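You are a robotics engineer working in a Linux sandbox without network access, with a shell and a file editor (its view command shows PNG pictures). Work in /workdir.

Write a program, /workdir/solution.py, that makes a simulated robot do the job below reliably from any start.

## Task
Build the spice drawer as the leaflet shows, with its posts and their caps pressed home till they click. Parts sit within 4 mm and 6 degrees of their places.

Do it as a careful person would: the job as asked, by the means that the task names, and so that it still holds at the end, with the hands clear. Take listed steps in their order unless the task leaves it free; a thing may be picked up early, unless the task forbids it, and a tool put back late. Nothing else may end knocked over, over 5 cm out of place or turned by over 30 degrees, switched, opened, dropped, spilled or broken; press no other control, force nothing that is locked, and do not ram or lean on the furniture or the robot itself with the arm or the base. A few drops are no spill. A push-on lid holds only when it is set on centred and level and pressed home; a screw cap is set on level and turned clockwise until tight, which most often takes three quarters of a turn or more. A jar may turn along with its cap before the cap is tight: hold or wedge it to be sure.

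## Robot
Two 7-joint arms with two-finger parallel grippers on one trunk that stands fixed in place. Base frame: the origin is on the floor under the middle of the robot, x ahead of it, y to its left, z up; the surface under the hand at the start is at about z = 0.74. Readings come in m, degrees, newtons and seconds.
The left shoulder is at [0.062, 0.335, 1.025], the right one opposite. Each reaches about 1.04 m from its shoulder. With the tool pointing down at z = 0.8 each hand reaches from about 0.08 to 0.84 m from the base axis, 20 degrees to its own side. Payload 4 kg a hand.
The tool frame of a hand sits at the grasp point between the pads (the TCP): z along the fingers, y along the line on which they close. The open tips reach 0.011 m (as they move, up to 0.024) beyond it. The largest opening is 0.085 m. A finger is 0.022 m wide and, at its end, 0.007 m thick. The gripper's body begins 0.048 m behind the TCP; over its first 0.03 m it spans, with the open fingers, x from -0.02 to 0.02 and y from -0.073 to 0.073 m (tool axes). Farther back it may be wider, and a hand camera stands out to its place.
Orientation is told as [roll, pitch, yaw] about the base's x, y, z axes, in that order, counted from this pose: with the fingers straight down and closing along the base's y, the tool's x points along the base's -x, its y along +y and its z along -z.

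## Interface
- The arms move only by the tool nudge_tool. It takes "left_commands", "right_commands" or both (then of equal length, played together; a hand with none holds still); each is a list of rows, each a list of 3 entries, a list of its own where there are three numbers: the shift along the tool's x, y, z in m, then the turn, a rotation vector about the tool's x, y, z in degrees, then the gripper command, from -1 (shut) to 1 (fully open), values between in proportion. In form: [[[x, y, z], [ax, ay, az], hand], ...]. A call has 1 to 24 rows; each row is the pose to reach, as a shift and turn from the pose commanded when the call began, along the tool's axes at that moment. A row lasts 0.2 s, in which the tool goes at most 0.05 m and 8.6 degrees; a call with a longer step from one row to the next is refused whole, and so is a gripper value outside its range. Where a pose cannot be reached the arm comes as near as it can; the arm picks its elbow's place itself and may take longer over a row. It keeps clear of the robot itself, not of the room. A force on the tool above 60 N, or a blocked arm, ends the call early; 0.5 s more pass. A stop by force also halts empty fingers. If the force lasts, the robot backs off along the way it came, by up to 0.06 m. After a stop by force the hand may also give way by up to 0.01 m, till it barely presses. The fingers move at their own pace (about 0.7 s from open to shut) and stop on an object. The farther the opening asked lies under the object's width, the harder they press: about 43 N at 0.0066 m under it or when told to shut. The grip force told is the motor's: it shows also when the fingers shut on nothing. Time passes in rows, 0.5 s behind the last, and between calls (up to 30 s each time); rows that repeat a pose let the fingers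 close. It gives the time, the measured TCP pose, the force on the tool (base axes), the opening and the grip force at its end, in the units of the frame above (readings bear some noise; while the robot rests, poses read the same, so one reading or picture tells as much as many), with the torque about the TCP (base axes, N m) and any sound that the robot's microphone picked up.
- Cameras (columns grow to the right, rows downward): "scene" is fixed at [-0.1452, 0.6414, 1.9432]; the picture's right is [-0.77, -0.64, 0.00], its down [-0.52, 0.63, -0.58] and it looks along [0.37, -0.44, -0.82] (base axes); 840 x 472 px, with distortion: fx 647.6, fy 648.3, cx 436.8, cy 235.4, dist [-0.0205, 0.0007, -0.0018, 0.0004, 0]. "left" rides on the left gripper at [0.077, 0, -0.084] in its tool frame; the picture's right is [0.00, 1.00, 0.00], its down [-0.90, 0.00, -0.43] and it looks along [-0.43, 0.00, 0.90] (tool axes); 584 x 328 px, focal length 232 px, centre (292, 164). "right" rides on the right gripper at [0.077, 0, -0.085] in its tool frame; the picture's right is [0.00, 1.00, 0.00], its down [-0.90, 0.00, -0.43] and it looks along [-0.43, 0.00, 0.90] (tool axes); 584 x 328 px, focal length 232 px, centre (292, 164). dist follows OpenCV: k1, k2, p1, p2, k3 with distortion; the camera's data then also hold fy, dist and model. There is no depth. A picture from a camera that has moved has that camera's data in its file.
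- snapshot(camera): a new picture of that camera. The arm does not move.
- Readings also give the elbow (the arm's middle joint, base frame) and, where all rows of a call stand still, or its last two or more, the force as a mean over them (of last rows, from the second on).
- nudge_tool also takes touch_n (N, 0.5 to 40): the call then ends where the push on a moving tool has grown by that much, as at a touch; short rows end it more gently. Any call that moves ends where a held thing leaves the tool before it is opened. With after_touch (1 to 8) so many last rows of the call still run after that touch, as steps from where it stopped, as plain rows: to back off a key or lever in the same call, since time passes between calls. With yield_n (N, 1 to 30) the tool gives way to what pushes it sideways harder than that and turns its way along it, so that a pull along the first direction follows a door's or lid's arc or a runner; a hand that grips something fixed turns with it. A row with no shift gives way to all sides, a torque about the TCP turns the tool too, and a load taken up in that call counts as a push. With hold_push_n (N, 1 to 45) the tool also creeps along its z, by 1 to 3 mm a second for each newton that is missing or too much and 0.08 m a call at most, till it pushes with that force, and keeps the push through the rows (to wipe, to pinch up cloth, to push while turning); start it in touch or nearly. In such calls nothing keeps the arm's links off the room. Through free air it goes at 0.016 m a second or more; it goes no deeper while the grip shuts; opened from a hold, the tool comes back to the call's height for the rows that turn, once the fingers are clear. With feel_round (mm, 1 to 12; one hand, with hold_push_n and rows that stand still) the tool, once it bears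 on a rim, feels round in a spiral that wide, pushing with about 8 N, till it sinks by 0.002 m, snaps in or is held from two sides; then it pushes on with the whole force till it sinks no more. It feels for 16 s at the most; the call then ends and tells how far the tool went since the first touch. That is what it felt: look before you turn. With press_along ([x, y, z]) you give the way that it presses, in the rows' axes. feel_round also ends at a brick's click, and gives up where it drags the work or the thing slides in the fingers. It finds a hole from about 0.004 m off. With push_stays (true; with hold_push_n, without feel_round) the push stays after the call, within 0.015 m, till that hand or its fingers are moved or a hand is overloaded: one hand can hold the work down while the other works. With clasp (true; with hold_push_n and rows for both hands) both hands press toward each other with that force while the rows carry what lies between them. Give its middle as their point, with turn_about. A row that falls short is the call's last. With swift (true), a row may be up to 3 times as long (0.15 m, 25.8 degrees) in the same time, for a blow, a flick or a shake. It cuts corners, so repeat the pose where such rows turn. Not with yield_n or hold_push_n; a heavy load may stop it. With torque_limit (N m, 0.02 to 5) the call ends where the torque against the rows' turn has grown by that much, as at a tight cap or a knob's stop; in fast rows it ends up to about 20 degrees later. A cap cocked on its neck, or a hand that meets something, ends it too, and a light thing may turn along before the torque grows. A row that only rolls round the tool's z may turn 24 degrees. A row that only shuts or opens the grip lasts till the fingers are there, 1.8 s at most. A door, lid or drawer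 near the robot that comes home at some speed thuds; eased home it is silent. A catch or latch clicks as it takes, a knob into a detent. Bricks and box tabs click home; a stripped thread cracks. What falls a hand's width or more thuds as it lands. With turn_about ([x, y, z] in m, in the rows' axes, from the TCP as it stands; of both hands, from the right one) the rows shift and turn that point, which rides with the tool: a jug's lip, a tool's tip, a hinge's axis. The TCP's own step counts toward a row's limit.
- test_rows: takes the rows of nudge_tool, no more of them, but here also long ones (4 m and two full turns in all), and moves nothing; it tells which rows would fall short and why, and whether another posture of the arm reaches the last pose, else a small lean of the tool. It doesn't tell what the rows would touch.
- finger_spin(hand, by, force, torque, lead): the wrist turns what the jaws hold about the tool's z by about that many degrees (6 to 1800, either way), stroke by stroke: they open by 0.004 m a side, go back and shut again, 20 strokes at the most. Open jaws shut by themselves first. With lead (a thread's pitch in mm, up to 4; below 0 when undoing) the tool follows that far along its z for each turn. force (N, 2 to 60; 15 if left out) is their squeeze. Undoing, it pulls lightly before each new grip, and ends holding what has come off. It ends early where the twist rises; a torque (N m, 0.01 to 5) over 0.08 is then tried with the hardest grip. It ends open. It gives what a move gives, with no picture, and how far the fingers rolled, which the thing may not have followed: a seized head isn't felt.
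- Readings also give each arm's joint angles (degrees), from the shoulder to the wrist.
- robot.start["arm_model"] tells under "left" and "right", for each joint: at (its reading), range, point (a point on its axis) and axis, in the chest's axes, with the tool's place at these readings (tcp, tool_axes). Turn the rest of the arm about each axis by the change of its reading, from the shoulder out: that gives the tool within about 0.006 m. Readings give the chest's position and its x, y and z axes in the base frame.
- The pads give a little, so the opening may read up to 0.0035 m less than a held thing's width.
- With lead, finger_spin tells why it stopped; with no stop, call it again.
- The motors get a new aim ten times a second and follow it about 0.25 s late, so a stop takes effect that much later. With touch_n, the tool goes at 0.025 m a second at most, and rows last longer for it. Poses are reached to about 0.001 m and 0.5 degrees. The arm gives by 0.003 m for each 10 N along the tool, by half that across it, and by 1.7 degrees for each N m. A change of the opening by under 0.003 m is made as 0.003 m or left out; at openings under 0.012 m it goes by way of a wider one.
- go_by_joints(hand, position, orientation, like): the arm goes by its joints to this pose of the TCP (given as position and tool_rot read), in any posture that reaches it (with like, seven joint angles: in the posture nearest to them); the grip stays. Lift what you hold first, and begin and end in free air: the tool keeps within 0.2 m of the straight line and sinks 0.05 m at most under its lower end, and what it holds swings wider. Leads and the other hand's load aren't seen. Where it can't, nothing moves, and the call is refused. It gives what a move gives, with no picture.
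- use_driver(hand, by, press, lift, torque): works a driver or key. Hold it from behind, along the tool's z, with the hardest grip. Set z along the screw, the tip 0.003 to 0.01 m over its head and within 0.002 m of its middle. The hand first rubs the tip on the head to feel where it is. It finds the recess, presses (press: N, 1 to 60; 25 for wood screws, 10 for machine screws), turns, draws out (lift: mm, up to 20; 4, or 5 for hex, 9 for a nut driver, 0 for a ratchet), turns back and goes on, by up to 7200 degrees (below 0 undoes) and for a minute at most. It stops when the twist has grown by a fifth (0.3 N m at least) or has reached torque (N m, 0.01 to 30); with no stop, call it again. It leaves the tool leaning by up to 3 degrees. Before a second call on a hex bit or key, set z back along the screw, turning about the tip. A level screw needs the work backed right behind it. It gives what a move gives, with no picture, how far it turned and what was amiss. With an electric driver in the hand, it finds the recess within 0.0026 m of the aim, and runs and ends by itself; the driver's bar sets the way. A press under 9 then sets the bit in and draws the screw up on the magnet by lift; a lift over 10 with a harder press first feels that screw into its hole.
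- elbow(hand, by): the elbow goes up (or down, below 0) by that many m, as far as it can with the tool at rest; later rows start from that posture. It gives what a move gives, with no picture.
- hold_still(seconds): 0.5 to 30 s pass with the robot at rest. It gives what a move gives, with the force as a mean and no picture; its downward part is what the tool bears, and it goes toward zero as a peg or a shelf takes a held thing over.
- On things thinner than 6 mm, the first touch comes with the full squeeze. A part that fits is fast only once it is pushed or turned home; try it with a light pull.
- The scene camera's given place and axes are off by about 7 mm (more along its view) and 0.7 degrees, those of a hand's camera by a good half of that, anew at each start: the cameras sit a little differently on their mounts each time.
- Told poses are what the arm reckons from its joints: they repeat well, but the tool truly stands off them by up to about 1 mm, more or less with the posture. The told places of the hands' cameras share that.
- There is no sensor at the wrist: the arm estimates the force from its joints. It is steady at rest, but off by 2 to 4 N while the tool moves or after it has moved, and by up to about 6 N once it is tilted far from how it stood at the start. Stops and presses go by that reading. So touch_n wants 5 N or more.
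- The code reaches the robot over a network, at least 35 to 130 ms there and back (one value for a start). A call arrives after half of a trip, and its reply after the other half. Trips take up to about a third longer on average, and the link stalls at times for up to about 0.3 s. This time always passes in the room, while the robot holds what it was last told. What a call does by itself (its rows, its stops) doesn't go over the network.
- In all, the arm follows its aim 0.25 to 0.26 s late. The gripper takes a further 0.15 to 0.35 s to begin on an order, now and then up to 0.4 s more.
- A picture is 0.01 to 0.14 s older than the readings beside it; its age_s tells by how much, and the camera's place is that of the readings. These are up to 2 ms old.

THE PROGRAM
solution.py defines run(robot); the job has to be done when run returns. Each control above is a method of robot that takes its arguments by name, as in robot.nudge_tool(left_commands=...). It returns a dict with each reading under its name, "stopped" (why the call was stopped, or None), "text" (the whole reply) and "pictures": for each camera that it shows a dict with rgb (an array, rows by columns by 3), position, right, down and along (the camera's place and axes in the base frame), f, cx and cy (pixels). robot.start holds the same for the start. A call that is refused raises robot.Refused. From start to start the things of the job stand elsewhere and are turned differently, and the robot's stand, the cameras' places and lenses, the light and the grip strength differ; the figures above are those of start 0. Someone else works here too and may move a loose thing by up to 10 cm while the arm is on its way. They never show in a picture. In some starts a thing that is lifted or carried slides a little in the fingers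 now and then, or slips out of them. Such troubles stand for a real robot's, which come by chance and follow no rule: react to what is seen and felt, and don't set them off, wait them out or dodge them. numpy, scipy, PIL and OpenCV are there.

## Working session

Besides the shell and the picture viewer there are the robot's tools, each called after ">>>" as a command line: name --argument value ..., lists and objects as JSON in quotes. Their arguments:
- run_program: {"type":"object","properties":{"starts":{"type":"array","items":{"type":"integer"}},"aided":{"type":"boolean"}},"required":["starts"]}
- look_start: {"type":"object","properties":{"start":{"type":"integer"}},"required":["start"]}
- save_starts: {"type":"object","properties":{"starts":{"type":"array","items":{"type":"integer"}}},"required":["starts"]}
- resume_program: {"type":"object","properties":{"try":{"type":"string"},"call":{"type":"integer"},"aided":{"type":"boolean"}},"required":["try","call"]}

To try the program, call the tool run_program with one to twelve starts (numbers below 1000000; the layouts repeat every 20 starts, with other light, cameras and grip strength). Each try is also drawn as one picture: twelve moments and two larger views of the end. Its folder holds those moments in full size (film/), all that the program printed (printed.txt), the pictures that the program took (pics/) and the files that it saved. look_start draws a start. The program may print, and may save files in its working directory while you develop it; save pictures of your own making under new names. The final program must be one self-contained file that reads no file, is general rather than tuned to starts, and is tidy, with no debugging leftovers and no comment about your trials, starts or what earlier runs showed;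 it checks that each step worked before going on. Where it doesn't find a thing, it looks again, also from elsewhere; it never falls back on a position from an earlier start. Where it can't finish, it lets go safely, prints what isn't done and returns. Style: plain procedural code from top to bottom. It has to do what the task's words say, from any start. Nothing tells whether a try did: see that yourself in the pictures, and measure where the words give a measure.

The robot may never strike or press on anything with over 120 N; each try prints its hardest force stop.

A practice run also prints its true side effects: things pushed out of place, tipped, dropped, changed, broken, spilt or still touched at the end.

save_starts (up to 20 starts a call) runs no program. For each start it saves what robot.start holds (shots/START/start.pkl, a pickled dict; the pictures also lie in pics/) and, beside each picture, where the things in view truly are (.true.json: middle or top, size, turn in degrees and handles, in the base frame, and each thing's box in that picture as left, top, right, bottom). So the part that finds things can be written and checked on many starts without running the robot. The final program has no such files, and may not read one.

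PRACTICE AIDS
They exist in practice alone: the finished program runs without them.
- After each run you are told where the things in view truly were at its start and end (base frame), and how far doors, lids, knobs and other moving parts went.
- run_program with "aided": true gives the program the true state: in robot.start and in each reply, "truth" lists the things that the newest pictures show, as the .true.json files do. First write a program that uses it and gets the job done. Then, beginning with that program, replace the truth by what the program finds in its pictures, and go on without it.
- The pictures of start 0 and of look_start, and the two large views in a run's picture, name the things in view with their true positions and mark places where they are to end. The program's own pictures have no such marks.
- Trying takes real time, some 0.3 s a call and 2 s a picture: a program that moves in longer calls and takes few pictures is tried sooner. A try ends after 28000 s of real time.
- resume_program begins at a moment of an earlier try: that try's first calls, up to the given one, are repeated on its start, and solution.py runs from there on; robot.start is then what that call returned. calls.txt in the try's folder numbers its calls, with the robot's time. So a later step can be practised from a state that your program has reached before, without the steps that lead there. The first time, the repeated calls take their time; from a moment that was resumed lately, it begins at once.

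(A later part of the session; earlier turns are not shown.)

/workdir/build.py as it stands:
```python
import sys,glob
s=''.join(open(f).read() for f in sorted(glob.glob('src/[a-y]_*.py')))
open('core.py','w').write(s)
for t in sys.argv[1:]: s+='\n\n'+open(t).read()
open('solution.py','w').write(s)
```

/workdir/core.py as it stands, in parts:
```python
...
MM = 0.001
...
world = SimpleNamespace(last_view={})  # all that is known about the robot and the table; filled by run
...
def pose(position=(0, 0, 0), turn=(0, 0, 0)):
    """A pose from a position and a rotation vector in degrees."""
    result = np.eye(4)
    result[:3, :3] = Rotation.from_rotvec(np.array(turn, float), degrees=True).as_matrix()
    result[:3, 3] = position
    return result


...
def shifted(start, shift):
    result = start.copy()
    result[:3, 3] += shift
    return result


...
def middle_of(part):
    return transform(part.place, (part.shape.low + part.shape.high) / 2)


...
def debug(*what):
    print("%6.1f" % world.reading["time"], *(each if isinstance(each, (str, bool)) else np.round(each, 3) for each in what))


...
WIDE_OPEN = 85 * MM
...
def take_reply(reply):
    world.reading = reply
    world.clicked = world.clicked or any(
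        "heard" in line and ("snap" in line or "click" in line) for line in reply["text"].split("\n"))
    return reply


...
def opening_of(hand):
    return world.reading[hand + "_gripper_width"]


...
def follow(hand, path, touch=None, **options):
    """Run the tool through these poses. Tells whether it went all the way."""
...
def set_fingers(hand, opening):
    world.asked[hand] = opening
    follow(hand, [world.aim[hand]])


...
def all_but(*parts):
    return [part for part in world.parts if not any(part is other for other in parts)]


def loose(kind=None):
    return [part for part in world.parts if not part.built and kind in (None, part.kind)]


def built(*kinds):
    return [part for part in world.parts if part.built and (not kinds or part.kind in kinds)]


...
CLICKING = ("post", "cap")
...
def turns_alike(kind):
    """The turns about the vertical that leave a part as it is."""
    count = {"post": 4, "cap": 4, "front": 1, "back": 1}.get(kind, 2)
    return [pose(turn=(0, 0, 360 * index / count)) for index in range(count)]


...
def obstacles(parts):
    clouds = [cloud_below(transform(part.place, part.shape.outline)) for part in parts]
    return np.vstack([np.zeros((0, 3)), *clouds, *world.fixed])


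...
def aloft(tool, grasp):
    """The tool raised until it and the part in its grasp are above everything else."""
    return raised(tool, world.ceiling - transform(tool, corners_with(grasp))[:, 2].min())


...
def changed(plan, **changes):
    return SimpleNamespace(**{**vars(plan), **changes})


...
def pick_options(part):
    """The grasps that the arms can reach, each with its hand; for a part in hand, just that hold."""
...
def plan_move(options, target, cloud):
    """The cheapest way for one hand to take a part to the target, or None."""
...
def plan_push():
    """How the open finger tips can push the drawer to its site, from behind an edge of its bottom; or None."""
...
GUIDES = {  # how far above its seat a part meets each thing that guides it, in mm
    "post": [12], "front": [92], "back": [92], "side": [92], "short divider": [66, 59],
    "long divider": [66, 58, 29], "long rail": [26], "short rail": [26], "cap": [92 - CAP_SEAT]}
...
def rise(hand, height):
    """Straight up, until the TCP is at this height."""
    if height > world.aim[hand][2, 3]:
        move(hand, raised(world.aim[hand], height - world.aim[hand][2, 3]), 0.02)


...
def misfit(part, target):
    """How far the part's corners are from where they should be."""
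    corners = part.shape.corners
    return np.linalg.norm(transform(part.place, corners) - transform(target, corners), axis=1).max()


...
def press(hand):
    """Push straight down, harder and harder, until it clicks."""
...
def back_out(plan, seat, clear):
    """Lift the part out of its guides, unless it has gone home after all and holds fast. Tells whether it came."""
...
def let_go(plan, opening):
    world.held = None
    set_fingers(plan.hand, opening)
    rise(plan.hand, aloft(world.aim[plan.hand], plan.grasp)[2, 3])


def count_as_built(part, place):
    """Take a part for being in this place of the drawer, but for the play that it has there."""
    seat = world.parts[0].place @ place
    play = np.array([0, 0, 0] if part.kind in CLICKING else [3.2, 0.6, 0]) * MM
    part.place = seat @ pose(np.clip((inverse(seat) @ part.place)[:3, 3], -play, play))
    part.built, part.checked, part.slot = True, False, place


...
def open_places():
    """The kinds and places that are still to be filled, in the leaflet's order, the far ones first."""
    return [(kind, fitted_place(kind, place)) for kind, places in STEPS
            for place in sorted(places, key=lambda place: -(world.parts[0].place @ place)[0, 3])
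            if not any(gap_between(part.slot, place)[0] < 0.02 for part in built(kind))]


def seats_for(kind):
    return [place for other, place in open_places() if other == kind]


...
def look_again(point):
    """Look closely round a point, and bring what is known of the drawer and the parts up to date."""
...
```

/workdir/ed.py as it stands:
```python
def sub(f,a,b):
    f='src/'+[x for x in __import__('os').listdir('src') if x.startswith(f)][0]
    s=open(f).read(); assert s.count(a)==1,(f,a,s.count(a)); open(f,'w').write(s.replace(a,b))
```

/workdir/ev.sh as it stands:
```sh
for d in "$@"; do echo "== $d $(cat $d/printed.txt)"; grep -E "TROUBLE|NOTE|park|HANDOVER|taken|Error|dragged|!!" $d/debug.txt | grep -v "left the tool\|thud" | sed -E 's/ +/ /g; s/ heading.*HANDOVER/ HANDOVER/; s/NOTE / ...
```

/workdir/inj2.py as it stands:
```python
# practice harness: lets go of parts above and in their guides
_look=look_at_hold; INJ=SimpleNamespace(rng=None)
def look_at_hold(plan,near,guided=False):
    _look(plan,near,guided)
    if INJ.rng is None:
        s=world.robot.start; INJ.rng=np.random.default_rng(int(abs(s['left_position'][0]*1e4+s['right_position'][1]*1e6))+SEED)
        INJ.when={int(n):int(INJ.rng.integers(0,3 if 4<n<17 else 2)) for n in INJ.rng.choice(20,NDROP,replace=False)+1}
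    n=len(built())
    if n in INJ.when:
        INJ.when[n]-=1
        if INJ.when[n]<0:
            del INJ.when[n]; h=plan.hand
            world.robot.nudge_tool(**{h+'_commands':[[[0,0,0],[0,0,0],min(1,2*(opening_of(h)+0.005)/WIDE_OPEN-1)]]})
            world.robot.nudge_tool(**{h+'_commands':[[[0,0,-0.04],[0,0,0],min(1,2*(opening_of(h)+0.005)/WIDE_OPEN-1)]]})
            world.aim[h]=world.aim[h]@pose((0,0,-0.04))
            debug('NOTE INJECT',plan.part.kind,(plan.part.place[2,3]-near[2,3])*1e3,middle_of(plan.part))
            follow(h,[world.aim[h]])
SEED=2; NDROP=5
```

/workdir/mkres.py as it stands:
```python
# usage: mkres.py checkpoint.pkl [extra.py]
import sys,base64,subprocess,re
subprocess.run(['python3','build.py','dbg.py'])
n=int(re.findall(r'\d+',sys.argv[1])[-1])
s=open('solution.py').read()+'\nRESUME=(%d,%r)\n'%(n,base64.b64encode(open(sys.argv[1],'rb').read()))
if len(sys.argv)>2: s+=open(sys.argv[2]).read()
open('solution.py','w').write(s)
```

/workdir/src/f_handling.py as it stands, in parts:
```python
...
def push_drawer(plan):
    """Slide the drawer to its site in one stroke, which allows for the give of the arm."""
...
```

```bash
cd /workdir && awk '$1>=308 && $1<=358' runs/056_start378/replies.txt | cut -c1-200 | grep -v "go_by" ; sed -n 150,180p runs/056_start378/debug.txt; echo; grep -h -B2 -A12 "INJECT post 20" runs/056_start385/debug.txt | cut -c1-160; awk '$1>=255 && $1<=305' runs/056_start385/replies.txt | grep -v go_by | cut -c1-200
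```

```text
310 641.7 nudge right [0.5993, -0.1348, 0.9633] [-0.8, 0.2, -0.1] [0.1, -0.26, 0.05] 0.029 0.2 [   9   44  -27   61   23   81 -124]  heard: thud
311 642.5 nudge right [0.5989, -0.1317, 1.003] [-0.4, 1.3, -1.3] [0.07, -0.2, 0.1] 0.029 0.0 [  10   42  -27   55   22   88 -123] 
312 643.9 nudge right [0.5988, -0.1315, 1.003] [-0.5, 1.3, -1.0] [0.07, -0.22, 0.11] 0.0 27.5 [  10   42  -27   55   22   88 -123] 
313 644.7 nudge left [0.3598, -0.0739, 0.9095] [-0.2, -1.0, -0.2] [0.05, -0.13, 0.01] 0.0403 0.0 [ 33  30 -42 110  63  44 -23] 
317 655.8 nudge right [0.5989, -0.1316, 1.0029] [0.5, 1.5, 0.2] [0.04, -0.17, 0.03] 0.0101 0.0 [  10   42  -27   55   22   88 -123] 
323 673.1 nudge right [0.3302, -0.4999, 1.08] [0.7, 1.7, -0.7] [-0.01, 0.08, -0.05] 0.0847 0.0 [-99  27 -98  97  27  87 108] 
342 709.6 nudge right [0.5383, -0.1989, 0.9326] [-1.7, -1.3, 0.3] [0.32, -0.06, -0.07] 0.0399 0.0 [-34  32 -39 109 -29  31 120] 
347 718.9 nudge right [0.5993, -0.1376, 0.887] [0.4, -0.1, 0.6] [0.27, 0.12, 0.12] 0.0399 0.0 [ -3  44 -28  77   6  57  71] 
349 720.1 nudge right [0.5993, -0.1376, 0.8875] [0.3, -0.1, 0.5] [0.28, 0.12, 0.11] 0.0399 0.0 [ -3  44 -28  77   6  57  71] 
350 722.7 nudge right [0.5992, -0.1373, 0.8502] [-0.4, 1.2, 1.5] [0.18, 0.05, 0.03] 0.0399 0.1 [ -3  47 -27  79   6  52  71] 
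351 723.9 nudge right [0.599, -0.1373, 0.8421] [0.7, 0.6, 0.8] [0.27, 0.06, 0.08] 0.0399 0.1 [ -3  48 -27  80   7  51  71] 
352 725.3 nudge right [0.5987, -0.1373, 0.8419] [-0.1, 1.0, 0.1] [0.26, -0.08, 0.02] 0.0241 36.6 [ -3  48 -27  80   7  51  71] 
353 727.5 nudge right [0.5984, -0.1374, 0.9642] [-1.0, 0.2, -8.6] [-0.13, 0.47, 0.03] 0.0241 36.9 [ -3  40 -29  69   4  69  70]  heard: snap
356 733.4 nudge right [0.607, 0.1257, 1.0042] [0.7, 0.8, 0.0] [0.12, 0.15, 0.06] 0.0381 0.0 [ 29  56 -23  27   7  87  47]  heard: thud
 640.0   drawer right 0.816 369 [ 0.29 -0.01  0.  ] [0.   0.   0.04]
 640.0   drawer left 0.766 393 [-0.2   0.02 -0.27] [ 0.04  0.03 -0.03]
 640.0   hold 0.838 111 [ 0.23 -0.04 -0.7 ] [ 0.02 -0.03 -0.  ]
 640.0   hold 0.713 383 [ 0.14 -0.51  0.39] [-0.02 -0.12 -0.01]
   !! 310 641.7 None ['heard: thud']
 640.0 NOTE INJECT post 123.506 [ 0.6  -0.14  0.92]
 643.9 TROUBLE Trouble( the post has slipped out [ 0.6  -0.13  0.96]
 703.9   drawer right 0.677 2543 [-0.01 -0.05  0.01] [-0.   -0.   -0.06]
 703.9   seat post 0.156 90
 703.9   seat post 0.725 1787
 703.9 NOTE found post [ 0.6  -0.14  0.8 ] [0. 0. 1.] -88.847
 703.9   confirm short rail 0.762 626 279.68 [-0.12  0.08  0.  ]
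 703.9   confirm cap 0.922 398 242.64 [-0.31  0.08  0.  ]
 703.9   confirm cap 0.917 351 212.68 [0.07 0.35 0.  ]
 703.9   confirm post 0.732 1747 722.96 [ 0. -0.  0.]
CK 341 703.9
 703.9 BUILD post right 0.077 [ 0.6  -0.14] to [0.6  0.14] heading 91.177 tilt 14.999 [ 1.75 -0.   81.96] 0.04 
 713.1   confirm post 0.7 260 101.8 [-0.33 -0.07  0.  ]
 714.8   confirm post 0.659 504 173.72 [ 0.14  0.   -0.  ]
 718.9   confirm post 0.697 799 304.32 [-0.08  0.17 -0.  ]
 725.3   gripped 24.1 [-0.13 -0.27  0.06] [-0.04  0.1   0.15] [-0.1  1.   0.1]
 730.9 TROUBLE Trouble( the post has slipped out [0.61 0.13 0.96]
   !! 356 733.4 None ['heard: thud']
 778.3   drawer left 0.172 2136 [-0.5   0.42 -0.  ] [-0.    0.   -0.28]
 778.3   drawer left 0.725 2258 [-26.13  28.39  -0.  ] [ -0.    -0.   -17.22]
 778.3   seat post 0.106 1771
 778.3   seat post 0.786 1008
 778.3 NOTE found post [ 0.54 -0.07  0.8 ] [-0. -0.  1.] -105.973
 778.3   confirm front 0.767 735 306.75 [-6.43  0.31  0.  ]
 778.3   confirm short rail 0.81 673 332.64 [-0.89  0.3  -0.  ]
 778.3   confirm cap 0.873 354 198.72 [-0.03 -0.05 -0.  ]

 515.7   hold 0.86 136 [ 0.15  0.05 -0.17] [-0.03 -0.49  0.03]
 515.7   hold 0.749 390 [-0.2   0.1   0.25] [0.1  0.42 0.01]
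 515.7 NOTE INJECT post 20.779 [ 0.53 -0.07  0.82]
 520.4 TROUBLE Trouble( the post has slipped out [ 0.53 -0.08  0.86]
 569.5   drawer right 0.66 2722 [-0.12  0.5   0.01] [ 0.   -0.   -0.07]
 569.5   seat post 0.691 1799
 569.5 NOTE found post [ 0.53 -0.07  0.8 ] [-0.  0.  1.] -177.259
 569.5   confirm short rail 0.774 530 243.4 [-0.25  0.21  0.  ]
 569.5   confirm cap 0.872 328 184.04 [-0.27  0.07  0.  ]
 569.5   confirm post 0.694 1734 652.12 [-0.01  0.    0.  ]
CK 302 569.5
 569.5 BUILD post left 0.065 [ 0.53 -0.07] to [ 0.53 -0.07] heading -177.215 tilt 5.0 [-0.55  0.   80.8 ] 0.04 
 589.9   confirm post 0.724 257 106.76 [-2.14 -0.13 -0.  ]
 591.6   confirm post 0.604 555 160.4 [ 0.11 -0.34 -0.  ]
 595.4   confirm post 0.634 844 267.92 [ 0.04  0.05 -0.  ]
256 487.6 nudge right [0.5562, -0.3302, 0.8828] [0.3, 0.2, 2.2] [0.02, -0.01, 0.09] 0.04 0.0 [-22  38 -31  89  16  57  77] 
258 488.7 nudge right [0.5566, -0.3304, 0.8833] [0.3, 0.1, 2.3] [0.02, -0.01, 0.09] 0.04 0.2 [-22  38 -31  89  16  57  77] 
259 491.3 nudge right [0.5567, -0.3299, 0.8451] [0.3, -0.5, 2.6] [0.09, -0.05, -0.06] 0.04 0.0 [-21  41 -30  91  18  51  76] 
260 492.4 nudge right [0.5562, -0.3303, 0.837] [2.0, 0.8, 2.2] [-0.13, 0.31, -0.03] 0.04 0.0 [-21  42 -29  92  18  50  76] 
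261 493.6 nudge right [0.5561, -0.3304, 0.837] [1.8, 0.6, 2.4] [-0.09, 0.35, -0.03] 0.024 39.9 [-21  42 -29  92  18  50  76] 
262 495.7 nudge right [0.5561, -0.3306, 0.9635] [0.4, 0.3, -0.7] [0.05, 0.24, -0.03] 0.024 39.7 [-23  33 -33  82  13  69  79] 
270 515.7 nudge right [0.5269, -0.0758, 0.8607] [0.4, 0.2, -0.2] [0.04, 0.11, 0.25] 0.024 40.0 [  8  42 -29  86  18  53  50] 
273 517.6 nudge right [0.5271, -0.0757, 0.8609] [0.4, 0.3, 0.7] [0.02, 0.1, 0.26] 0.0291 0.1 [  8  42 -29  86  18  53  50] 
274 519.1 nudge right [0.5266, -0.0794, 0.9007] [0.2, -0.1, 1.2] [0.19, 0.22, 0.16] 0.0291 0.1 [  7  39 -31  83  17  59  51] 
275 520.4 nudge right [0.5272, -0.0783, 0.9007] [0.3, -0.7, 1.0] [0.3, 0.19, 0.15] 0.0 29.0 [  7  39 -31  83  17  59  51] 
276 521.2 nudge left [0.2895, -0.0134, 0.9101] [0.1, 1.0, 0.3] [-0.17, 0.06, -0.04] 0.0851 0.0 [ 23  29 -64 124  70  52 -40] 
280 532.6 nudge right [0.5273, -0.0783, 0.9007] [0.0, -0.2, 1.0] [0.33, 0.06, 0.12] 0.0099 0.1 [  7  39 -31  83  17  59  51] 
281 533.3 nudge right [0.5265, -0.0787, 0.9101] [-0.6, 0.9, -1.0] [-0.02, -0.06, 0.04] 0.0099 0.0 [  7  39 -31  82  16  60  51] 
285 542.4 nudge right [0.3294, -0.4998, 1.0794] [1.5, 1.8, 0.1] [-0.11, 0.36, 0.18] 0.0851 0.2 [-99  27 -98  97  27  87 108] 
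```

```bash
cd /workdir && cat > e1.py <<'EOF'
from ed import sub
sub('f_', '''def pick(plan):
    """Look at the part while the hand comes down on it, grip it and lift it."""
''', '''def grip(plan):
    """Look at the part while the hand comes down on it, and grip it."""
''')
sub('f_', '''    world.held = plan
    rise(hand, aloft(shut, grasp)[2, 3])
''', '''    world.held = plan


def lift_clear(plan):
    rise(plan.hand, aloft(world.aim[plan.hand], plan.grasp)[2, 3])


def pick(plan):
    grip(plan)
    lift_clear(plan)
''')
sub('f_', '''    set_fingers(plan.hand, opening)
    rise(plan.hand, aloft(world.aim[plan.hand], plan.grasp)[2, 3])
''', '''    set_fingers(plan.hand, opening)
    lift_clear(plan)
''')
sub('f_', '''def drag(part):''', '''def press_in_place(plan, place):
    """Press home a post or cap that has dropped into its place, where it may have clicked already."""
    part, seat = plan.part, world.parts[0].place @ place
    debug("NOTE press in place", part.kind, misfit(part, seat) * 1e3)
    grip(plan)
    home = press(plan.hand) or middle_of(part)[2] < middle_of(changed(part, place=seat))[2] + 1.5 * MM
    debug("NOTE pressed in place", world.clicked, (part.place - seat)[:3, 3] * 1e3)
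    if home or not back_out(plan, seat, (GUIDES[part.kind][0] + 9) * MM):
        count_as_built(part, place)
        let_go(plan, plan.opening)


def drag(part):''')
sub('f_', '''middle_of(part)[2] < middle_of(changed(part, place=seat))[2] + 1.5 * MM''', '''part.place[2, 3] < seat[2, 3] + 1.5 * MM''')
sub('g_', '''        for seat, turn in product(seats_for(part.kind), turns_alike(part.kind)):
            home = misfit(part, world.parts[0].place @ seat @ turn) < 4.5 * MM
            if home and (part.kind not in CLICKING or world.clicked):
                count_as_built(part, seat @ turn)
''', '''        if part.kind not in CLICKING and (seat := seat_of(part, 4.5 * MM)) is not None:
            count_as_built(part, seat)
''')
sub('g_', '''def find_in_seat(kind, views):''', '''def seat_of(part, play):
    """The open place in which a part stands, but for so much play; or None."""
    seats = [seat @ turn for seat, turn in product(seats_for(part.kind), turns_alike(part.kind))]
    return next((seat for seat in seats if misfit(part, world.parts[0].place @ seat) < play), None)


def find_in_seat(kind, views):''')
sub('g_', '''    parts = [world.held.part] if world.held else list(filter(is_astray, loose(kind))) or loose(kind)
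''', '''    for part in loose(kind) if kind in CLICKING and not world.held else []:
        seat = seat_of(part, 7 * MM)
        if seat is not None and (plan := plan_move(pick_options(part), part.place, obstacles(all_but(part)))):
            return press_in_place(plan, seat)
    parts = [world.held.part] if world.held else list(filter(is_astray, loose(kind))) or loose(kind)
''')
EOF
python3 e1.py && grep -n "grip = \|grip\b" src/*.py | head; python3 mkres.py runs/056_start378/ck_0341.pkl && ls runs/056_start378/ | head -50 | tr '\n' ' '
```

```text
src/b_arm.py:122:    grip = float(np.clip(2 * world.asked[hand] / WIDE_OPEN - 1, -1, 1))
src/b_arm.py:127:        rows = [[step[:3, 3].tolist(), turn_of(step).tolist(), grip] for step in steps]
src/f_handling.py:84:def grip(plan):
src/f_handling.py:85:    """Look at the part while the hand comes down on it, and grip it."""
src/f_handling.py:128:    grip(plan)
src/f_handling.py:313:    grip(plan)
calls.txt ck_0108.pkl ck_0153.pkl ck_0212.pkl ck_0282.pkl ck_0341.pkl ck_0449.pkl ck_0496.pkl ck_0560.pkl ck_0633.pkl ck_0670.pkl ck_0708.pkl ck_0747.pkl ck_0786.pkl ck_0840.pkl ck_0883.pkl ck_0923.pkl ck_0966.pkl ck_1021.pkl ck_1089.pkl ck_1125.pkl ck_1161.pkl ck_1203.pkl ck_1263.pkl ck_1309.pkl ck_1340.pkl ck_1379.pkl debug.txt film film.png log.pkl log_00.pkl log_01.pkl log_02.pkl log_03.pkl log_04.pkl pics printed.txt replies.txt solution.py 
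```

```bash
cd /workdir && sed -i 's/^def grip(plan):/def take_hold(plan):/; s/^    grip(plan)$/    take_hold(plan)/' src/f_handling.py && cat > ex11.py <<'EOF'
# stop when the posts are in; then test a push with posts and the front in place
_next=next_step
def next_step():
    if open_places()[0][0]=='back':
        b=world.parts[0]
        inward = min((side * b.place[:3, axis] for side in (-1, 1) for axis in (0, 1)), key=lambda way: way[0])
        world.site=shifted(b.place,15*MM*inward); plan=plan_push(); debug('NOTE forced push',str(plan and plan.cost))
        if plan:
            push_drawer(plan); look_again(world.site[:3,3])
        raise RuntimeError('end of test')
    _next()
EOF
python3 mkres.py runs/056_start378/ck_0341.pkl ex11.py
```

```text
(no output)
```

>>> resume_program --try "056_start378" --call 341

```text
start 378: the program ran to its end; ended at 967 s after 166 calls; force stops 0; side effects: none; picture: runs/057_start378/film.png
truly, at the start (base frame, m): drawer bottom middle [0.685, 0.0, 0.751], turned -90.0 degrees; drawer front middle [0.665, 0.218, 0.777], turned 0.0 degrees; drawer back middle [0.665, 0.278, 0.777], turned -180.0 degrees; drawer side middle [0.745, -0.215, 0.777], turned 0.0 degrees; long rail middle [0.599, 0.382, 0.747], turned -176.0 degrees; short rail middle [0.818, 0.066, 0.747], turned 86.0 degrees; drawer side middle [0.745, -0.26, 0.777], turned 0.0 degrees; long rail middle [0.663, 0.542, 0.747], turned 129.0 degrees; short rail middle [0.48, -0.212, 0.747], turned 85.0 degrees; short divider middle [0.745, -0.305, 0.773], turned 0.0 degrees; short divider middle [0.745, -0.35, 0.773], turned 0.0 degrees; short divider middle [0.744, -0.394, 0.773], turned 0.0 degrees; long divider middle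 [0.665, 0.33, 0.773], turned 0.0 degrees; corner post middle [0.605, -0.22, 0.796], turned -90.0 degrees; corner post middle [0.605, -0.28, 0.796], turned -90.0 degrees; corner post middle [0.605, -0.34, 0.796], turned -90.0 degrees
truly, at the end (base frame, m): drawer bottom middle [0.67, 0.001, 0.751], turned -90.0 degrees; drawer front middle [0.577, 0.001, 0.792], turned -90.0 degrees; drawer back middle [0.665, 0.278, 0.777], turned -180.0 degrees; drawer side middle [0.745, -0.215, 0.777], turned 0.0 degrees; long rail middle [0.599, 0.382, 0.747], turned -176.0 degrees; short rail middle [0.484, 0.121, 0.747], turned 89.0 degrees; drawer side middle [0.745, -0.26, 0.777], turned 0.0 degrees; long rail middle [0.663, 0.542, 0.747], turned 129.0 degrees; short rail middle [0.48, -0.212, 0.747], turned 85.0 degrees; short divider middle [0.745, -0.305, 0.773], turned 0.0 degrees; short divider middle [0.745, -0.35, 0.773], turned 0.0 degrees; short divider middle [0.744, -0.394, 0.773], turned 0.0 degrees; long divider middle [0.665, 0.33, 0.773], turned 0.0 degrees; corner post middle [0.757, -0.135, 0.799], turned -180.0 degrees; corner post middle [0.756, 0.137, 0.799], turned -90.0 degrees; corner post middle [0.585, -0.135, 0.799], turned -89.0 degrees
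FAILED RuntimeError('end of test') 6
```

```bash
cd /workdir && grep -E "NOTE|press|BUILD|site|TROUBLE" runs/057_start378/debug.txt | cut -c1-170 | head -50; grep -E "heard|stop" runs/057_start378/replies.txt | cut -c1-200
```

```text
 705.1 NOTE press in place post 1.193
 737.9   press [0. 0. 0.] [-0.3  1.1  3.7] False
 738.7   press [0. 0. 0.] [-1.8  0.8  8.3] False
 739.5   press [0. 0. 0.] [-2.6  0.3 11.4] False
 740.3   press [0.1 0.  0. ] [-4.3 -0.5 16.5] True
 741.1 NOTE pressed in place True [-0.09 -0.56  1.02]
 744.3 BUILD post right 0.075 [ 0.6 -0.4] to [0.6  0.14] heading 89.644 tilt 15.0 [-1.75  0.   81.96] 0.04 
 799.0   press [-0.1  0.4 -2.1] [ 0.   1.  -0.8] False
 799.8   press [ 0.   0.4 -4.5] [-0.1  0.2 -0.9] False
 800.6   press [ 0.3  0.5 -4.5] [-0.2  0.7  2.3] False
 801.4   press [ 0.5  0.4 -4.6] [-0.9  0.3  6.1] False
 802.2   press [ 0.4  0.3 -4.6] [-0.7  0.2  8.6] False
 803.0   press [ 0.4  0.3 -4.6] [-1.3 -0.3 11. ] False
 803.8   press [ 0.5  0.4 -4.7] [-2.2 -1.3 14.7] False
 804.6   press [ 0.1  0.1 -4.7] [-1.7 -0.2 15.3] False
 805.4   press [ 0.2  0.2 -4.8] [-3.5 -0.6 19.5] False
 806.1   press [ 0.2  0.1 -4.8] [-3.8 -1.1 22. ] False
 806.9   press [ 0.2  0.4 -4.9] [-4.6 -1.7 25.3] False
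 807.7   press [ 0.2 -0.2 -6.3] [-5.4 -3.7 27.3] True
 821.6 BUILD front left 0.531 [0.67 0.23] to [0.6 0. ] heading 0.001 tilt 15.0 [28.66  0.   71.27] 0.022 
 917.1 NOTE forced push 2.652643437285668
 917.1 NOTE push left 2.653 [-0.02 -0.    0.  ] 0.033 25.0
362 740.3 nudge right [0.5992, -0.1358, 0.8405] [-4.3, -0.5, 16.5] [-0.34, 0.15, 0.05] 0.0241 37.1 [   9   50  -25   72   26   65 -127]  heard: snap
408 807.7 nudge right [0.5988, 0.1341, 0.8402] [-5.4, -3.7, 27.3] [-0.42, 0.36, 0.1] 0.0241 37.0 [ 27  61 -22  49   8  61  49]  heard: snap
```

```bash
cd /workdir && cat > e1.py <<'EOF'
from ed import sub
sub('f_', '''    part, seat = plan.part, world.parts[0].place @ place
    debug("NOTE press in''', '''    part, seat, clicked_before = plan.part, world.parts[0].place @ place, world.clicked
    debug("NOTE press in''')
sub('f_', '''part.place[2, 3] < seat[2, 3] + 1.5 * MM''', '''clicked_before and part.place[2, 3] < seat[2, 3] + 3 * MM''')
EOF
python3 e1.py && cat inj.py && sed -i 's/^SEED=2; NDROP=5/SEED=3; NDROP=4/' inj2.py && cat > inj3.py <<'EOF'
# practice harness: lets go of posts and caps above and in their places
_look=look_at_hold; _press=press; INJ=SimpleNamespace(rng=None)
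def inject(plan,tag):
    h=plan.hand
    world.robot.nudge_tool(**{h+'_commands':[[[0,0,0],[0,0,0],min(1,2*(opening_of(h)+0.005)/WIDE_OPEN-1)]]})
    take_reply(world.robot.nudge_tool(**{h+'_commands':[[[0,0,-0.04],[0,0,0],min(1,2*(opening_of(h)+0.005)/WIDE_OPEN-1)]]}))
    world.aim[h]=world.aim[h]@pose((0,0,-0.04))
    debug('NOTE INJECT',plan.part.kind,tag,middle_of(plan.part))
    follow(h,[world.aim[h]])
def due(k):
    if INJ.rng is None:
        s=world.robot.start; INJ.rng=np.random.default_rng(int(abs(s['left_position'][0]*1e4+s['right_position'][1]*1e6))+1)
        INJ.when={int(n):int(INJ.rng.integers(0,3)) for n in [*INJ.rng.choice([1,2,3,4],2,replace=False),*INJ.rng.choice([17,18,19,20],2,replace=False)]}
    n=len(built())
    if n in INJ.when:
        INJ.when[n]-=k
        if INJ.when[n]<0:
            del INJ.when[n]; return True
def look_at_hold(plan,near,guided=False):
    _look(plan,near,guided)
    if due(1): inject(plan,(plan.part.place[2,3]-near[2,3])*1e3)
def press(hand):
    if due(5): inject(world.held,'before press')
    return _press(hand)
EOF
python3 build.py dbg.py inj3.py
```

```text
# practice harness: lets go of carried parts at random moments
class Proxy(Proxy):
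    def go_by_joints(s,**k):
        call=super().__getattr__; h=k['hand']
        if 'rng' not in vars(s):
            s.rng=np.random.default_rng(int(abs(s.start['left_position'][0]*1e4+s.start['right_position'][1]*1e6))+SEED)
            s.when=set(s.rng.choice(20,NDROP,replace=False,p=np.array(WEIGHTS)/sum(WEIGHTS))+1); s.plan=None
        n=len(built())
        if holds(h) and n in s.when and not world.troubles and s.rng.uniform()<0.55:
            s.when.discard(n)
            goal=np.eye(4); goal[:3,:3]=Rotation.from_euler('xyz',k['orientation'],degrees=True).as_matrix()@TOOL_AT_ZERO; goal[:3,3]=k['position']
            line=line_to(world.aim[h],goal,0.02); line=line[:max(1,int(s.rng.uniform()*len(line)+0.5))][:22]
            rows=[[st[:3,3].tolist(),turn_of(st).tolist(),-1] for st in (inverse(world.aim[h])@g for g in line)]
            r=call('nudge_tool')(**{h+'_commands':rows})
            if not r['stopped']:
                call('nudge_tool')(**{h+'_commands':[[[0,0,0],[0,0,0],min(1,2*(opening_of(h)+0.012)/WIDE_OPEN-1)]]})
                r=call('nudge_tool')(**{h+'_commands':[[[0,0,0],[0,0,0],-1]]})
                debug('NOTE INJECT',world.held.part.kind,r[h+'_position'])
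            return {**r,'stopped':'injected'}
        return call('go_by_joints')(**k)
SEED=1; NDROP=4; WEIGHTS=[1]*16+[0.6]*4
```

>>> run_program --starts '[405,406,418,425,401,411]'

```text
start 405: the program ran to its end; ended at 1117 s after 576 calls; force stops 0; side effects: none; picture: runs/058_start405/film.png
truly, at the start (base frame, m): drawer bottom middle [0.659, 0.016, 0.751], turned 2.0 degrees; drawer front middle [0.615, 0.168, 0.777], turned 0.0 degrees; drawer back middle [0.615, 0.228, 0.777], turned -180.0 degrees; drawer side middle [0.695, -0.265, 0.777], turned 0.0 degrees; long rail middle [0.615, 0.335, 0.747], turned 0.0 degrees; short rail middle [0.451, 0.202, 0.747], turned -94.0 degrees; drawer side middle [0.695, -0.31, 0.777], turned 0.0 degrees; long rail middle [0.655, 0.472, 0.747], turned 1.0 degrees; short rail middle [0.439, -0.182, 0.747], turned -83.0 degrees; short divider middle [0.695, -0.355, 0.773], turned 0.0 degrees; short divider middle [0.695, -0.4, 0.773], turned 0.0 degrees; short divider middle [0.695, -0.445, 0.773], turned 0.0 degrees; long divider middle [0.615, 0.28, 0.773], turned 0.0 degrees; corner post middle [0.555, -0.27, 0.796], turned -90.0 degrees; corner post middle [0.555, -0.33, 0.796], turned -90.0 degrees; corner post middle [0.555, -0.39, 0.796], turned -90.0 degrees
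truly, at the end (base frame, m): drawer bottom middle [0.648, 0.046, 0.761], turned 14.0 degrees; drawer front middle [0.599, 0.167, 0.777], turned 0.0 degrees; drawer back middle [0.615, 0.228, 0.777], turned -180.0 degrees; drawer side middle [0.695, -0.265, 0.777], turned 0.0 degrees; long rail middle [0.615, 0.335, 0.747], turned 0.0 degrees; short rail middle [0.451, 0.202, 0.747], turned -94.0 degrees; drawer side middle [0.695, -0.31, 0.777], turned 0.0 degrees; long rail middle [0.655, 0.472, 0.747], turned 1.0 degrees; short rail middle [0.439, -0.182, 0.747], turned -83.0 degrees; short divider middle [0.695, -0.355, 0.773], turned 0.0 degrees; short divider middle [0.695, -0.4, 0.773], turned 0.0 degrees; short divider middle [0.695, -0.445, 0.773], turned 0.0 degrees; long divider middle [0.615, 0.28, 0.773], turned 0.0 degrees; corner post middle [0.802, -0.009, 0.8], turned -166.0 degrees; corner post middle [0.761, 0.158, 0.817], turned 14.0 degrees; corner post middle [0.497, 0.092, 0.817], turned -76.0 degrees
FAILED RuntimeError('the drawer is not where it was') 5

start 406: the program ran to its end; ended at 1886 s after 1206 calls; force stops 0; side effects: none; picture: runs/058_start406/film.png
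truly, at the start (base frame, m): drawer bottom middle [0.679, 0.062, 0.751], turned 77.0 degrees; drawer front middle [0.615, 0.268, 0.777], turned 0.0 degrees; drawer back middle [0.615, 0.328, 0.777], turned -180.0 degrees; drawer side middle [0.69, -0.14, 0.773], turned 3.0 degrees; long rail middle [0.631, 0.435, 0.747], turned 1.0 degrees; short rail middle [0.449, 0.14, 0.747], turned 83.0 degrees; drawer side middle [0.695, -0.21, 0.777], turned 0.0 degrees; long rail middle [0.537, 0.594, 0.747], turned -54.0 degrees; short rail middle [0.474, -0.053, 0.747], turned -89.0 degrees; short divider middle [0.695, -0.255, 0.773], turned 0.0 degrees; short divider middle [0.695, -0.3, 0.773], turned 0.0 degrees; short divider middle [0.787, -0.368, 0.769], turned 21.0 degrees; long divider middle [0.615, 0.38, 0.773], turned 0.0 degrees; corner post middle [0.555, -0.17, 0.796], turned -90.0 degrees; corner post middle [0.555, -0.23, 0.796], turned -90.0 degrees; corner post middle [0.555, -0.29, 0.796], turned -90.0 degrees
truly, at the end (base frame, m): drawer bottom middle [0.641, 0.07, 0.751], turned 77.0 degrees; drawer front middle [0.55, 0.091, 0.792], turned -103.0 degrees; drawer back middle [0.723, 0.053, 0.792], turned 77.0 degrees; drawer side middle [0.611, -0.062, 0.792], turned -13.0 degrees; long rail middle [0.557, 0.089, 0.832], turned 77.0 degrees; short rail middle [0.67, 0.203, 0.832], turned 168.0 degrees; drawer side middle [0.671, 0.202, 0.792], turned -13.0 degrees; long rail middle [0.725, 0.052, 0.832], turned -102.0 degrees; short rail middle [0.611, -0.062, 0.832], turned -12.0 degrees; short divider middle [0.627, 0.007, 0.788], turned -12.0 degrees; short divider middle [0.641, 0.071, 0.788], turned -12.0 degrees; short divider middle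 [0.656, 0.134, 0.788], turned -12.0 degrees; long divider middle [0.641, 0.071, 0.788], turned 78.0 degrees; corner post middle [0.754, 0.184, 0.799], turned -12.0 degrees; corner post middle [0.586, 0.222, 0.799], turned -103.0 degrees; corner post middle [0.695, -0.081, 0.799], turned -103.0 degrees
DONE 21

start 418: the program ran to its end; ended at 1835 s after 1159 calls; force stops 0; side effects: none; picture: runs/058_start418/film.png
truly, at the start (base frame, m): drawer bottom middle [0.685, 0.0, 0.751], turned -90.0 degrees; drawer front middle [0.665, 0.218, 0.777], turned 0.0 degrees; drawer back middle [0.665, 0.278, 0.777], turned -180.0 degrees; drawer side middle [0.745, -0.215, 0.777], turned 0.0 degrees; long rail middle [0.599, 0.382, 0.747], turned -176.0 degrees; short rail middle [0.818, 0.066, 0.747], turned 86.0 degrees; drawer side middle [0.745, -0.26, 0.777], turned 0.0 degrees; long rail middle [0.663, 0.542, 0.747], turned 129.0 degrees; short rail middle [0.48, -0.212, 0.747], turned 85.0 degrees; short divider middle [0.745, -0.305, 0.773], turned 0.0 degrees; short divider middle [0.745, -0.35, 0.773], turned 0.0 degrees; short divider middle [0.744, -0.394, 0.773], turned 0.0 degrees; long divider middle [0.665, 0.33, 0.773], turned 0.0 degrees; corner post middle [0.605, -0.22, 0.796], turned -90.0 degrees; corner post middle [0.605, -0.28, 0.796], turned -90.0 degrees; corner post middle [0.605, -0.34, 0.796], turned -90.0 degrees
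truly, at the end (base frame, m): drawer bottom middle [0.685, 0.0, 0.751], turned -90.0 degrees; drawer front middle [0.592, 0.001, 0.792], turned -90.0 degrees; drawer back middle [0.768, 0.0, 0.792], turned 90.0 degrees; drawer side middle [0.685, 0.136, 0.792], turned 0.0 degrees; long rail middle [0.599, 0.0, 0.832], turned -90.0 degrees; short rail middle [0.685, 0.136, 0.832], turned -180.0 degrees; drawer side middle [0.685, -0.136, 0.792], turned 0.0 degrees; long rail middle [0.771, 0.0, 0.832], turned 90.0 degrees; short rail middle [0.686, -0.135, 0.832], turned 0.0 degrees; short divider middle [0.685, -0.064, 0.788], turned 0.0 degrees; short divider middle [0.685, 0.001, 0.788], turned 0.0 degrees; short divider middle [0.685, 0.066, 0.788], turned 0.0 degrees; long divider middle [0.685, 0.0, 0.788], turned -90.0 degrees; corner post middle [0.771, 0.136, 0.799], turned 0.0 degrees; corner post middle [0.771, -0.136, 0.799], turned 0.0 degrees; corner post middle [0.599, 0.136, 0.799], turned -90.0 degrees
DONE 21

start 425: the program ran to its end; ended at 2096 s after 1255 calls; force stops 0; side effects: none; picture: runs/058_start425/film.png
truly, at the start (base frame, m): drawer bottom middle [0.659, 0.016, 0.751], turned 2.0 degrees; drawer front middle [0.615, 0.168, 0.777], turned 0.0 degrees; drawer back middle [0.615, 0.228, 0.777], turned -180.0 degrees; drawer side middle [0.695, -0.265, 0.777], turned 0.0 degrees; long rail middle [0.615, 0.335, 0.747], turned 0.0 degrees; short rail middle [0.451, 0.202, 0.747], turned -94.0 degrees; drawer side middle [0.695, -0.31, 0.777], turned 0.0 degrees; long rail middle [0.655, 0.472, 0.747], turned 1.0 degrees; short rail middle [0.439, -0.182, 0.747], turned -83.0 degrees; short divider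 middle [0.695, -0.355, 0.773], turned 0.0 degrees; short divider middle [0.695, -0.4, 0.773], turned 0.0 degrees; short divider middle [0.695, -0.445, 0.773], turned 0.0 degrees; long divider middle [0.615, 0.28, 0.773], turned 0.0 degrees; corner post middle [0.555, -0.27, 0.796], turned -90.0 degrees; corner post middle [0.555, -0.33, 0.796], turned -90.0 degrees; corner post middle [0.555, -0.39, 0.796], turned -90.0 degrees
truly, at the end (base frame, m): drawer bottom middle [0.617, 0.013, 0.751], turned 2.0 degrees; drawer front middle [0.613, 0.107, 0.792], turned -178.0 degrees; drawer back middle [0.62, -0.07, 0.792], turned 2.0 degrees; drawer side middle [0.753, 0.019, 0.792], turned 92.0 degrees; long rail middle [0.614, 0.099, 0.832], turned 2.0 degrees; short rail middle [0.753, 0.019, 0.832], turned -88.0 degrees; drawer side middle [0.481, 0.008, 0.792], turned 92.0 degrees; long rail middle [0.621, -0.073, 0.832], turned 2.0 degrees; short rail middle [0.482, 0.007, 0.832], turned -88.0 degrees; short divider middle [0.552, 0.011, 0.788], turned -88.0 degrees; short divider middle [0.682, 0.015, 0.788], turned 92.0 degrees; short divider middle [0.617, 0.013, 0.788], turned 92.0 degrees; long divider middle [0.618, 0.013, 0.788], turned 2.0 degrees; corner post middle [0.75, 0.105, 0.799], turned -88.0 degrees; corner post middle [0.756, -0.067, 0.799], turned -88.0 degrees; corner post middle [0.485, -0.078, 0.799], turned -88.0 degrees
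DONE 21

start 401: the program ran to its end; ended at 2092 s after 1269 calls; force stops 0; side effects: none; picture: runs/058_start401/film.png
truly, at the start (base frame, m): drawer bottom middle [0.553, 0.04, 0.751], turned -115.0 degrees; drawer front middle [0.474, 0.556, 0.773], turned -172.0 degrees; drawer back middle [0.515, 0.328, 0.777], turned -180.0 degrees; drawer side middle [0.595, -0.165, 0.777], turned 0.0 degrees; long rail middle [0.649, 0.433, 0.747], turned -174.0 degrees; short rail middle [0.341, 0.153, 0.747], turned -95.0 degrees; drawer side middle [0.595, -0.21, 0.777], turned 0.0 degrees; long rail middle [0.541, 0.483, 0.747], turned -3.0 degrees; short rail middle [0.372, -0.081, 0.747], turned -89.0 degrees; short divider middle [0.595, -0.255, 0.773], turned 0.0 degrees; short divider middle [0.595, -0.3, 0.773], turned 0.0 degrees; short divider middle [0.595, -0.345, 0.773], turned 0.0 degrees; long divider middle [0.515, 0.38, 0.773], turned 0.0 degrees; corner post middle [0.455, -0.17, 0.796], turned -90.0 degrees; corner post middle [0.455, -0.23, 0.796], turned -90.0 degrees; corner post middle [0.455, -0.29, 0.796], turned -90.0 degrees
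truly, at the end (base frame, m): drawer bottom middle [0.553, 0.04, 0.751], turned -115.0 degrees; drawer front middle [0.469, 0.079, 0.792], turned -115.0 degrees; drawer back middle [0.629, 0.005, 0.792], turned 65.0 degrees; drawer side middle [0.497, -0.084, 0.792], turned -25.0 degrees; long rail middle [0.476, 0.075, 0.832], turned -115.0 degrees; short rail middle [0.496, -0.083, 0.832], turned -25.0 degrees; drawer side middle [0.61, 0.163, 0.792], turned -25.0 degrees; long rail middle [0.631, 0.004, 0.832], turned 65.0 degrees; short rail middle [0.611, 0.163, 0.832], turned -25.0 degrees; short divider middle [0.553, 0.04, 0.788], turned -25.0 degrees; short divider middle [0.58, 0.099, 0.788], turned -25.0 degrees; short divider middle [0.527, -0.019, 0.788], turned -25.0 degrees; long divider middle [0.553, 0.04, 0.788], turned 65.0 degrees; corner post middle [0.532, 0.199, 0.799], turned -115.0 degrees; corner post middle [0.689, 0.127, 0.799], turned -114.0 degrees; corner post middle [0.418, -0.048, 0.799], turned 65.0 degrees
DONE 21

start 411: the program ran to its end; ended at 2071 s after 1235 calls; force stops 0; side effects: none; picture: runs/058_start411/film.png
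truly, at the start (base frame, m): drawer bottom middle [0.688, -0.031, 0.751], turned -82.0 degrees; drawer front middle [0.615, 0.168, 0.777], turned 0.0 degrees; drawer back middle [0.615, 0.228, 0.777], turned -180.0 degrees; drawer side middle [0.695, -0.265, 0.777], turned 0.0 degrees; long rail middle [0.654, 0.362, 0.747], turned -4.0 degrees; short rail middle [0.473, 0.043, 0.747], turned -122.0 degrees; drawer side middle [0.695, -0.235, 0.773], turned 0.0 degrees; long rail middle [0.656, 0.461, 0.747], turned 167.0 degrees; short rail middle [0.481, -0.159, 0.747], turned -82.0 degrees; short divider middle [0.695, -0.355, 0.773], turned 0.0 degrees; short divider middle [0.695, -0.4, 0.773], turned 0.0 degrees; short divider middle [0.695, -0.445, 0.773], turned 0.0 degrees; long divider middle [0.615, 0.28, 0.773], turned 0.0 degrees; corner post middle [0.555, -0.27, 0.796], turned -90.0 degrees; corner post middle [0.555, -0.33, 0.796], turned -90.0 degrees; corner post middle [0.555, -0.39, 0.796], turned -90.0 degrees
truly, at the end (base frame, m): drawer bottom middle [0.689, -0.031, 0.751], turned -82.0 degrees; drawer front middle [0.597, -0.044, 0.792], turned -82.0 degrees; drawer back middle [0.772, -0.019, 0.792], turned 98.0 degrees; drawer side middle [0.708, -0.166, 0.792], turned 8.0 degrees; long rail middle [0.774, -0.019, 0.832], turned -82.0 degrees; short rail middle [0.707, -0.166, 0.832], turned -172.0 degrees; drawer side middle [0.67, 0.104, 0.792], turned 8.0 degrees; long rail middle [0.604, -0.042, 0.832], turned 98.0 degrees; short rail middle [0.67, 0.103, 0.832], turned -172.0 degrees; short divider middle [0.68, 0.033, 0.788], turned 8.0 degrees; short divider middle [0.689, -0.031, 0.788], turned 8.0 degrees; short divider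 middle [0.698, -0.095, 0.788], turned 8.0 degrees; long divider middle [0.689, -0.031, 0.788], turned -82.0 degrees; corner post middle [0.755, 0.115, 0.799], turned -80.0 degrees; corner post middle [0.585, 0.091, 0.799], turned -82.0 degrees; corner post middle [0.793, -0.154, 0.799], turned -172.0 degrees
DONE 21
```

```bash
cd /workdir; W=150 sh ev.sh runs/058_start405; grep -E "!!|thud|snap" runs/058_start405/replies.txt runs/058_start405/debug.txt | cut -c1-220 | head -30
```

```text
== runs/058_start405 FAILED RuntimeError('the drawer is not where it was') 5
 151.8 push left 3.149 [-0.05 -0. -0. ] -178.029 -30.0
 358.3 INJECT post 122.947 [0.75 0.1 0.92]
 359.4 TROUBLE Trouble( the post has slipped out [0.74 0.13 0.95]
 409.4 found post [0.8 0.23 0.75] [-1. 0.03 0. ] 146.063
 452.7 found post [0.8 0.23 0.75] [-1. 0.03 0.01] 139.631
 452.7 BUILD post left 15.021 [0.78 0.19] to [0.75 0.11] HANDOVER
 530.9 taken 24.1 [-1.2 0.1 2.7] [-0.9 1.5 -0.8]
 629.1 INJECT post 123.134 [ 0.48 -0.08 0.92]
 630.5 TROUBLE Trouble( the post has slipped out [ 0.48 -0.08 0.96]
 676.3 found post [ 0.48 -0.08 0.8 ] [ 0. -0. 1.] -176.835
 676.3 press in place post 1.649
 708.1 pressed in place True [1.65 0.86 0.12]
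 775.4 TROUBLE Trouble( the drawer is not where it was [0.61 0.01 0.76]
 826.8 TROUBLE Trouble( the drawer is not where it was [0.61 0.01 0.76]
 872.2 TROUBLE Trouble( the drawer is not where it was [0.61 0.01 0.76]
 918.2 TROUBLE Trouble( the drawer is not where it was [0.61 0.01 0.76]
 963.3 TROUBLE Trouble( the drawer is not where it was [0.61 0.01 0.76]
1008.6 TROUBLE Trouble( the drawer is not where it was [0.61 0.01 0.76]
1053.9 TROUBLE Trouble( the drawer is not where it was [0.61 0.01 0.76]
1101.2 TROUBLE Trouble( the drawer is not where it was [0.61 0.01 0.76]
 if reason: raise RuntimeError(reason)
RuntimeError: the drawer is not where it was
runs/058_start405/replies.txt:151 292.9 nudge right [0.7517, -0.0665, 0.8411] [-8.6, -2.1, 19.4] [-0.11, 0.3, 0.13] 0.0241 47.8 [ 15  61 -21  46  27  60 -32]  heard: snap
runs/058_start405/replies.txt:188 357.4 nudge left [0.7457, 0.1091, 0.9638] [-2.0, 1.8, 0.7] [0.23, -0.12, -0.05] 0.0292 0.1 [ -2  61 -24  32 -12  80  80]  heard: thud
runs/058_start405/replies.txt:291 573.2 nudge right [0.7429, 0.1051, 0.839] [-6.4, -3.8, 19.1] [0.05, 0.22, 0.27] 0.0241 47.4 [ 34  63 -16  52  54  45 -68]  heard: snap
runs/058_start405/replies.txt:322 628.4 nudge right [0.4819, -0.0779, 0.9626] [0.1, 0.0, 2.6] [-0.08, 0.19, -0.02] 0.0292 0.0 [  5  31 -35  86  15  65  49]  heard: thud
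runs/058_start405/replies.txt:368 707.4 nudge left [0.4834, -0.0765, 0.8399] [-3.5, 1.8, 14.7] [0.41, -0.08, 0.12] 0.0241 47.8 [ 30  53 -25  65  17  68 123]  heard: snap
runs/058_start405/replies.txt:410 771.5 nudge right [0.474, 0.0951, 0.839] [-5.0, -5.2, 23.3] [-0.23, 0.25, -0.08] 0.0241 47.4 [ 34  49 -26  74  28  58 -63]  heard: snap
runs/058_start405/debug.txt:   !! 188 357.4 None ['heard: thud']
runs/058_start405/debug.txt:   !! 322 628.4 None ['heard: thud']
```

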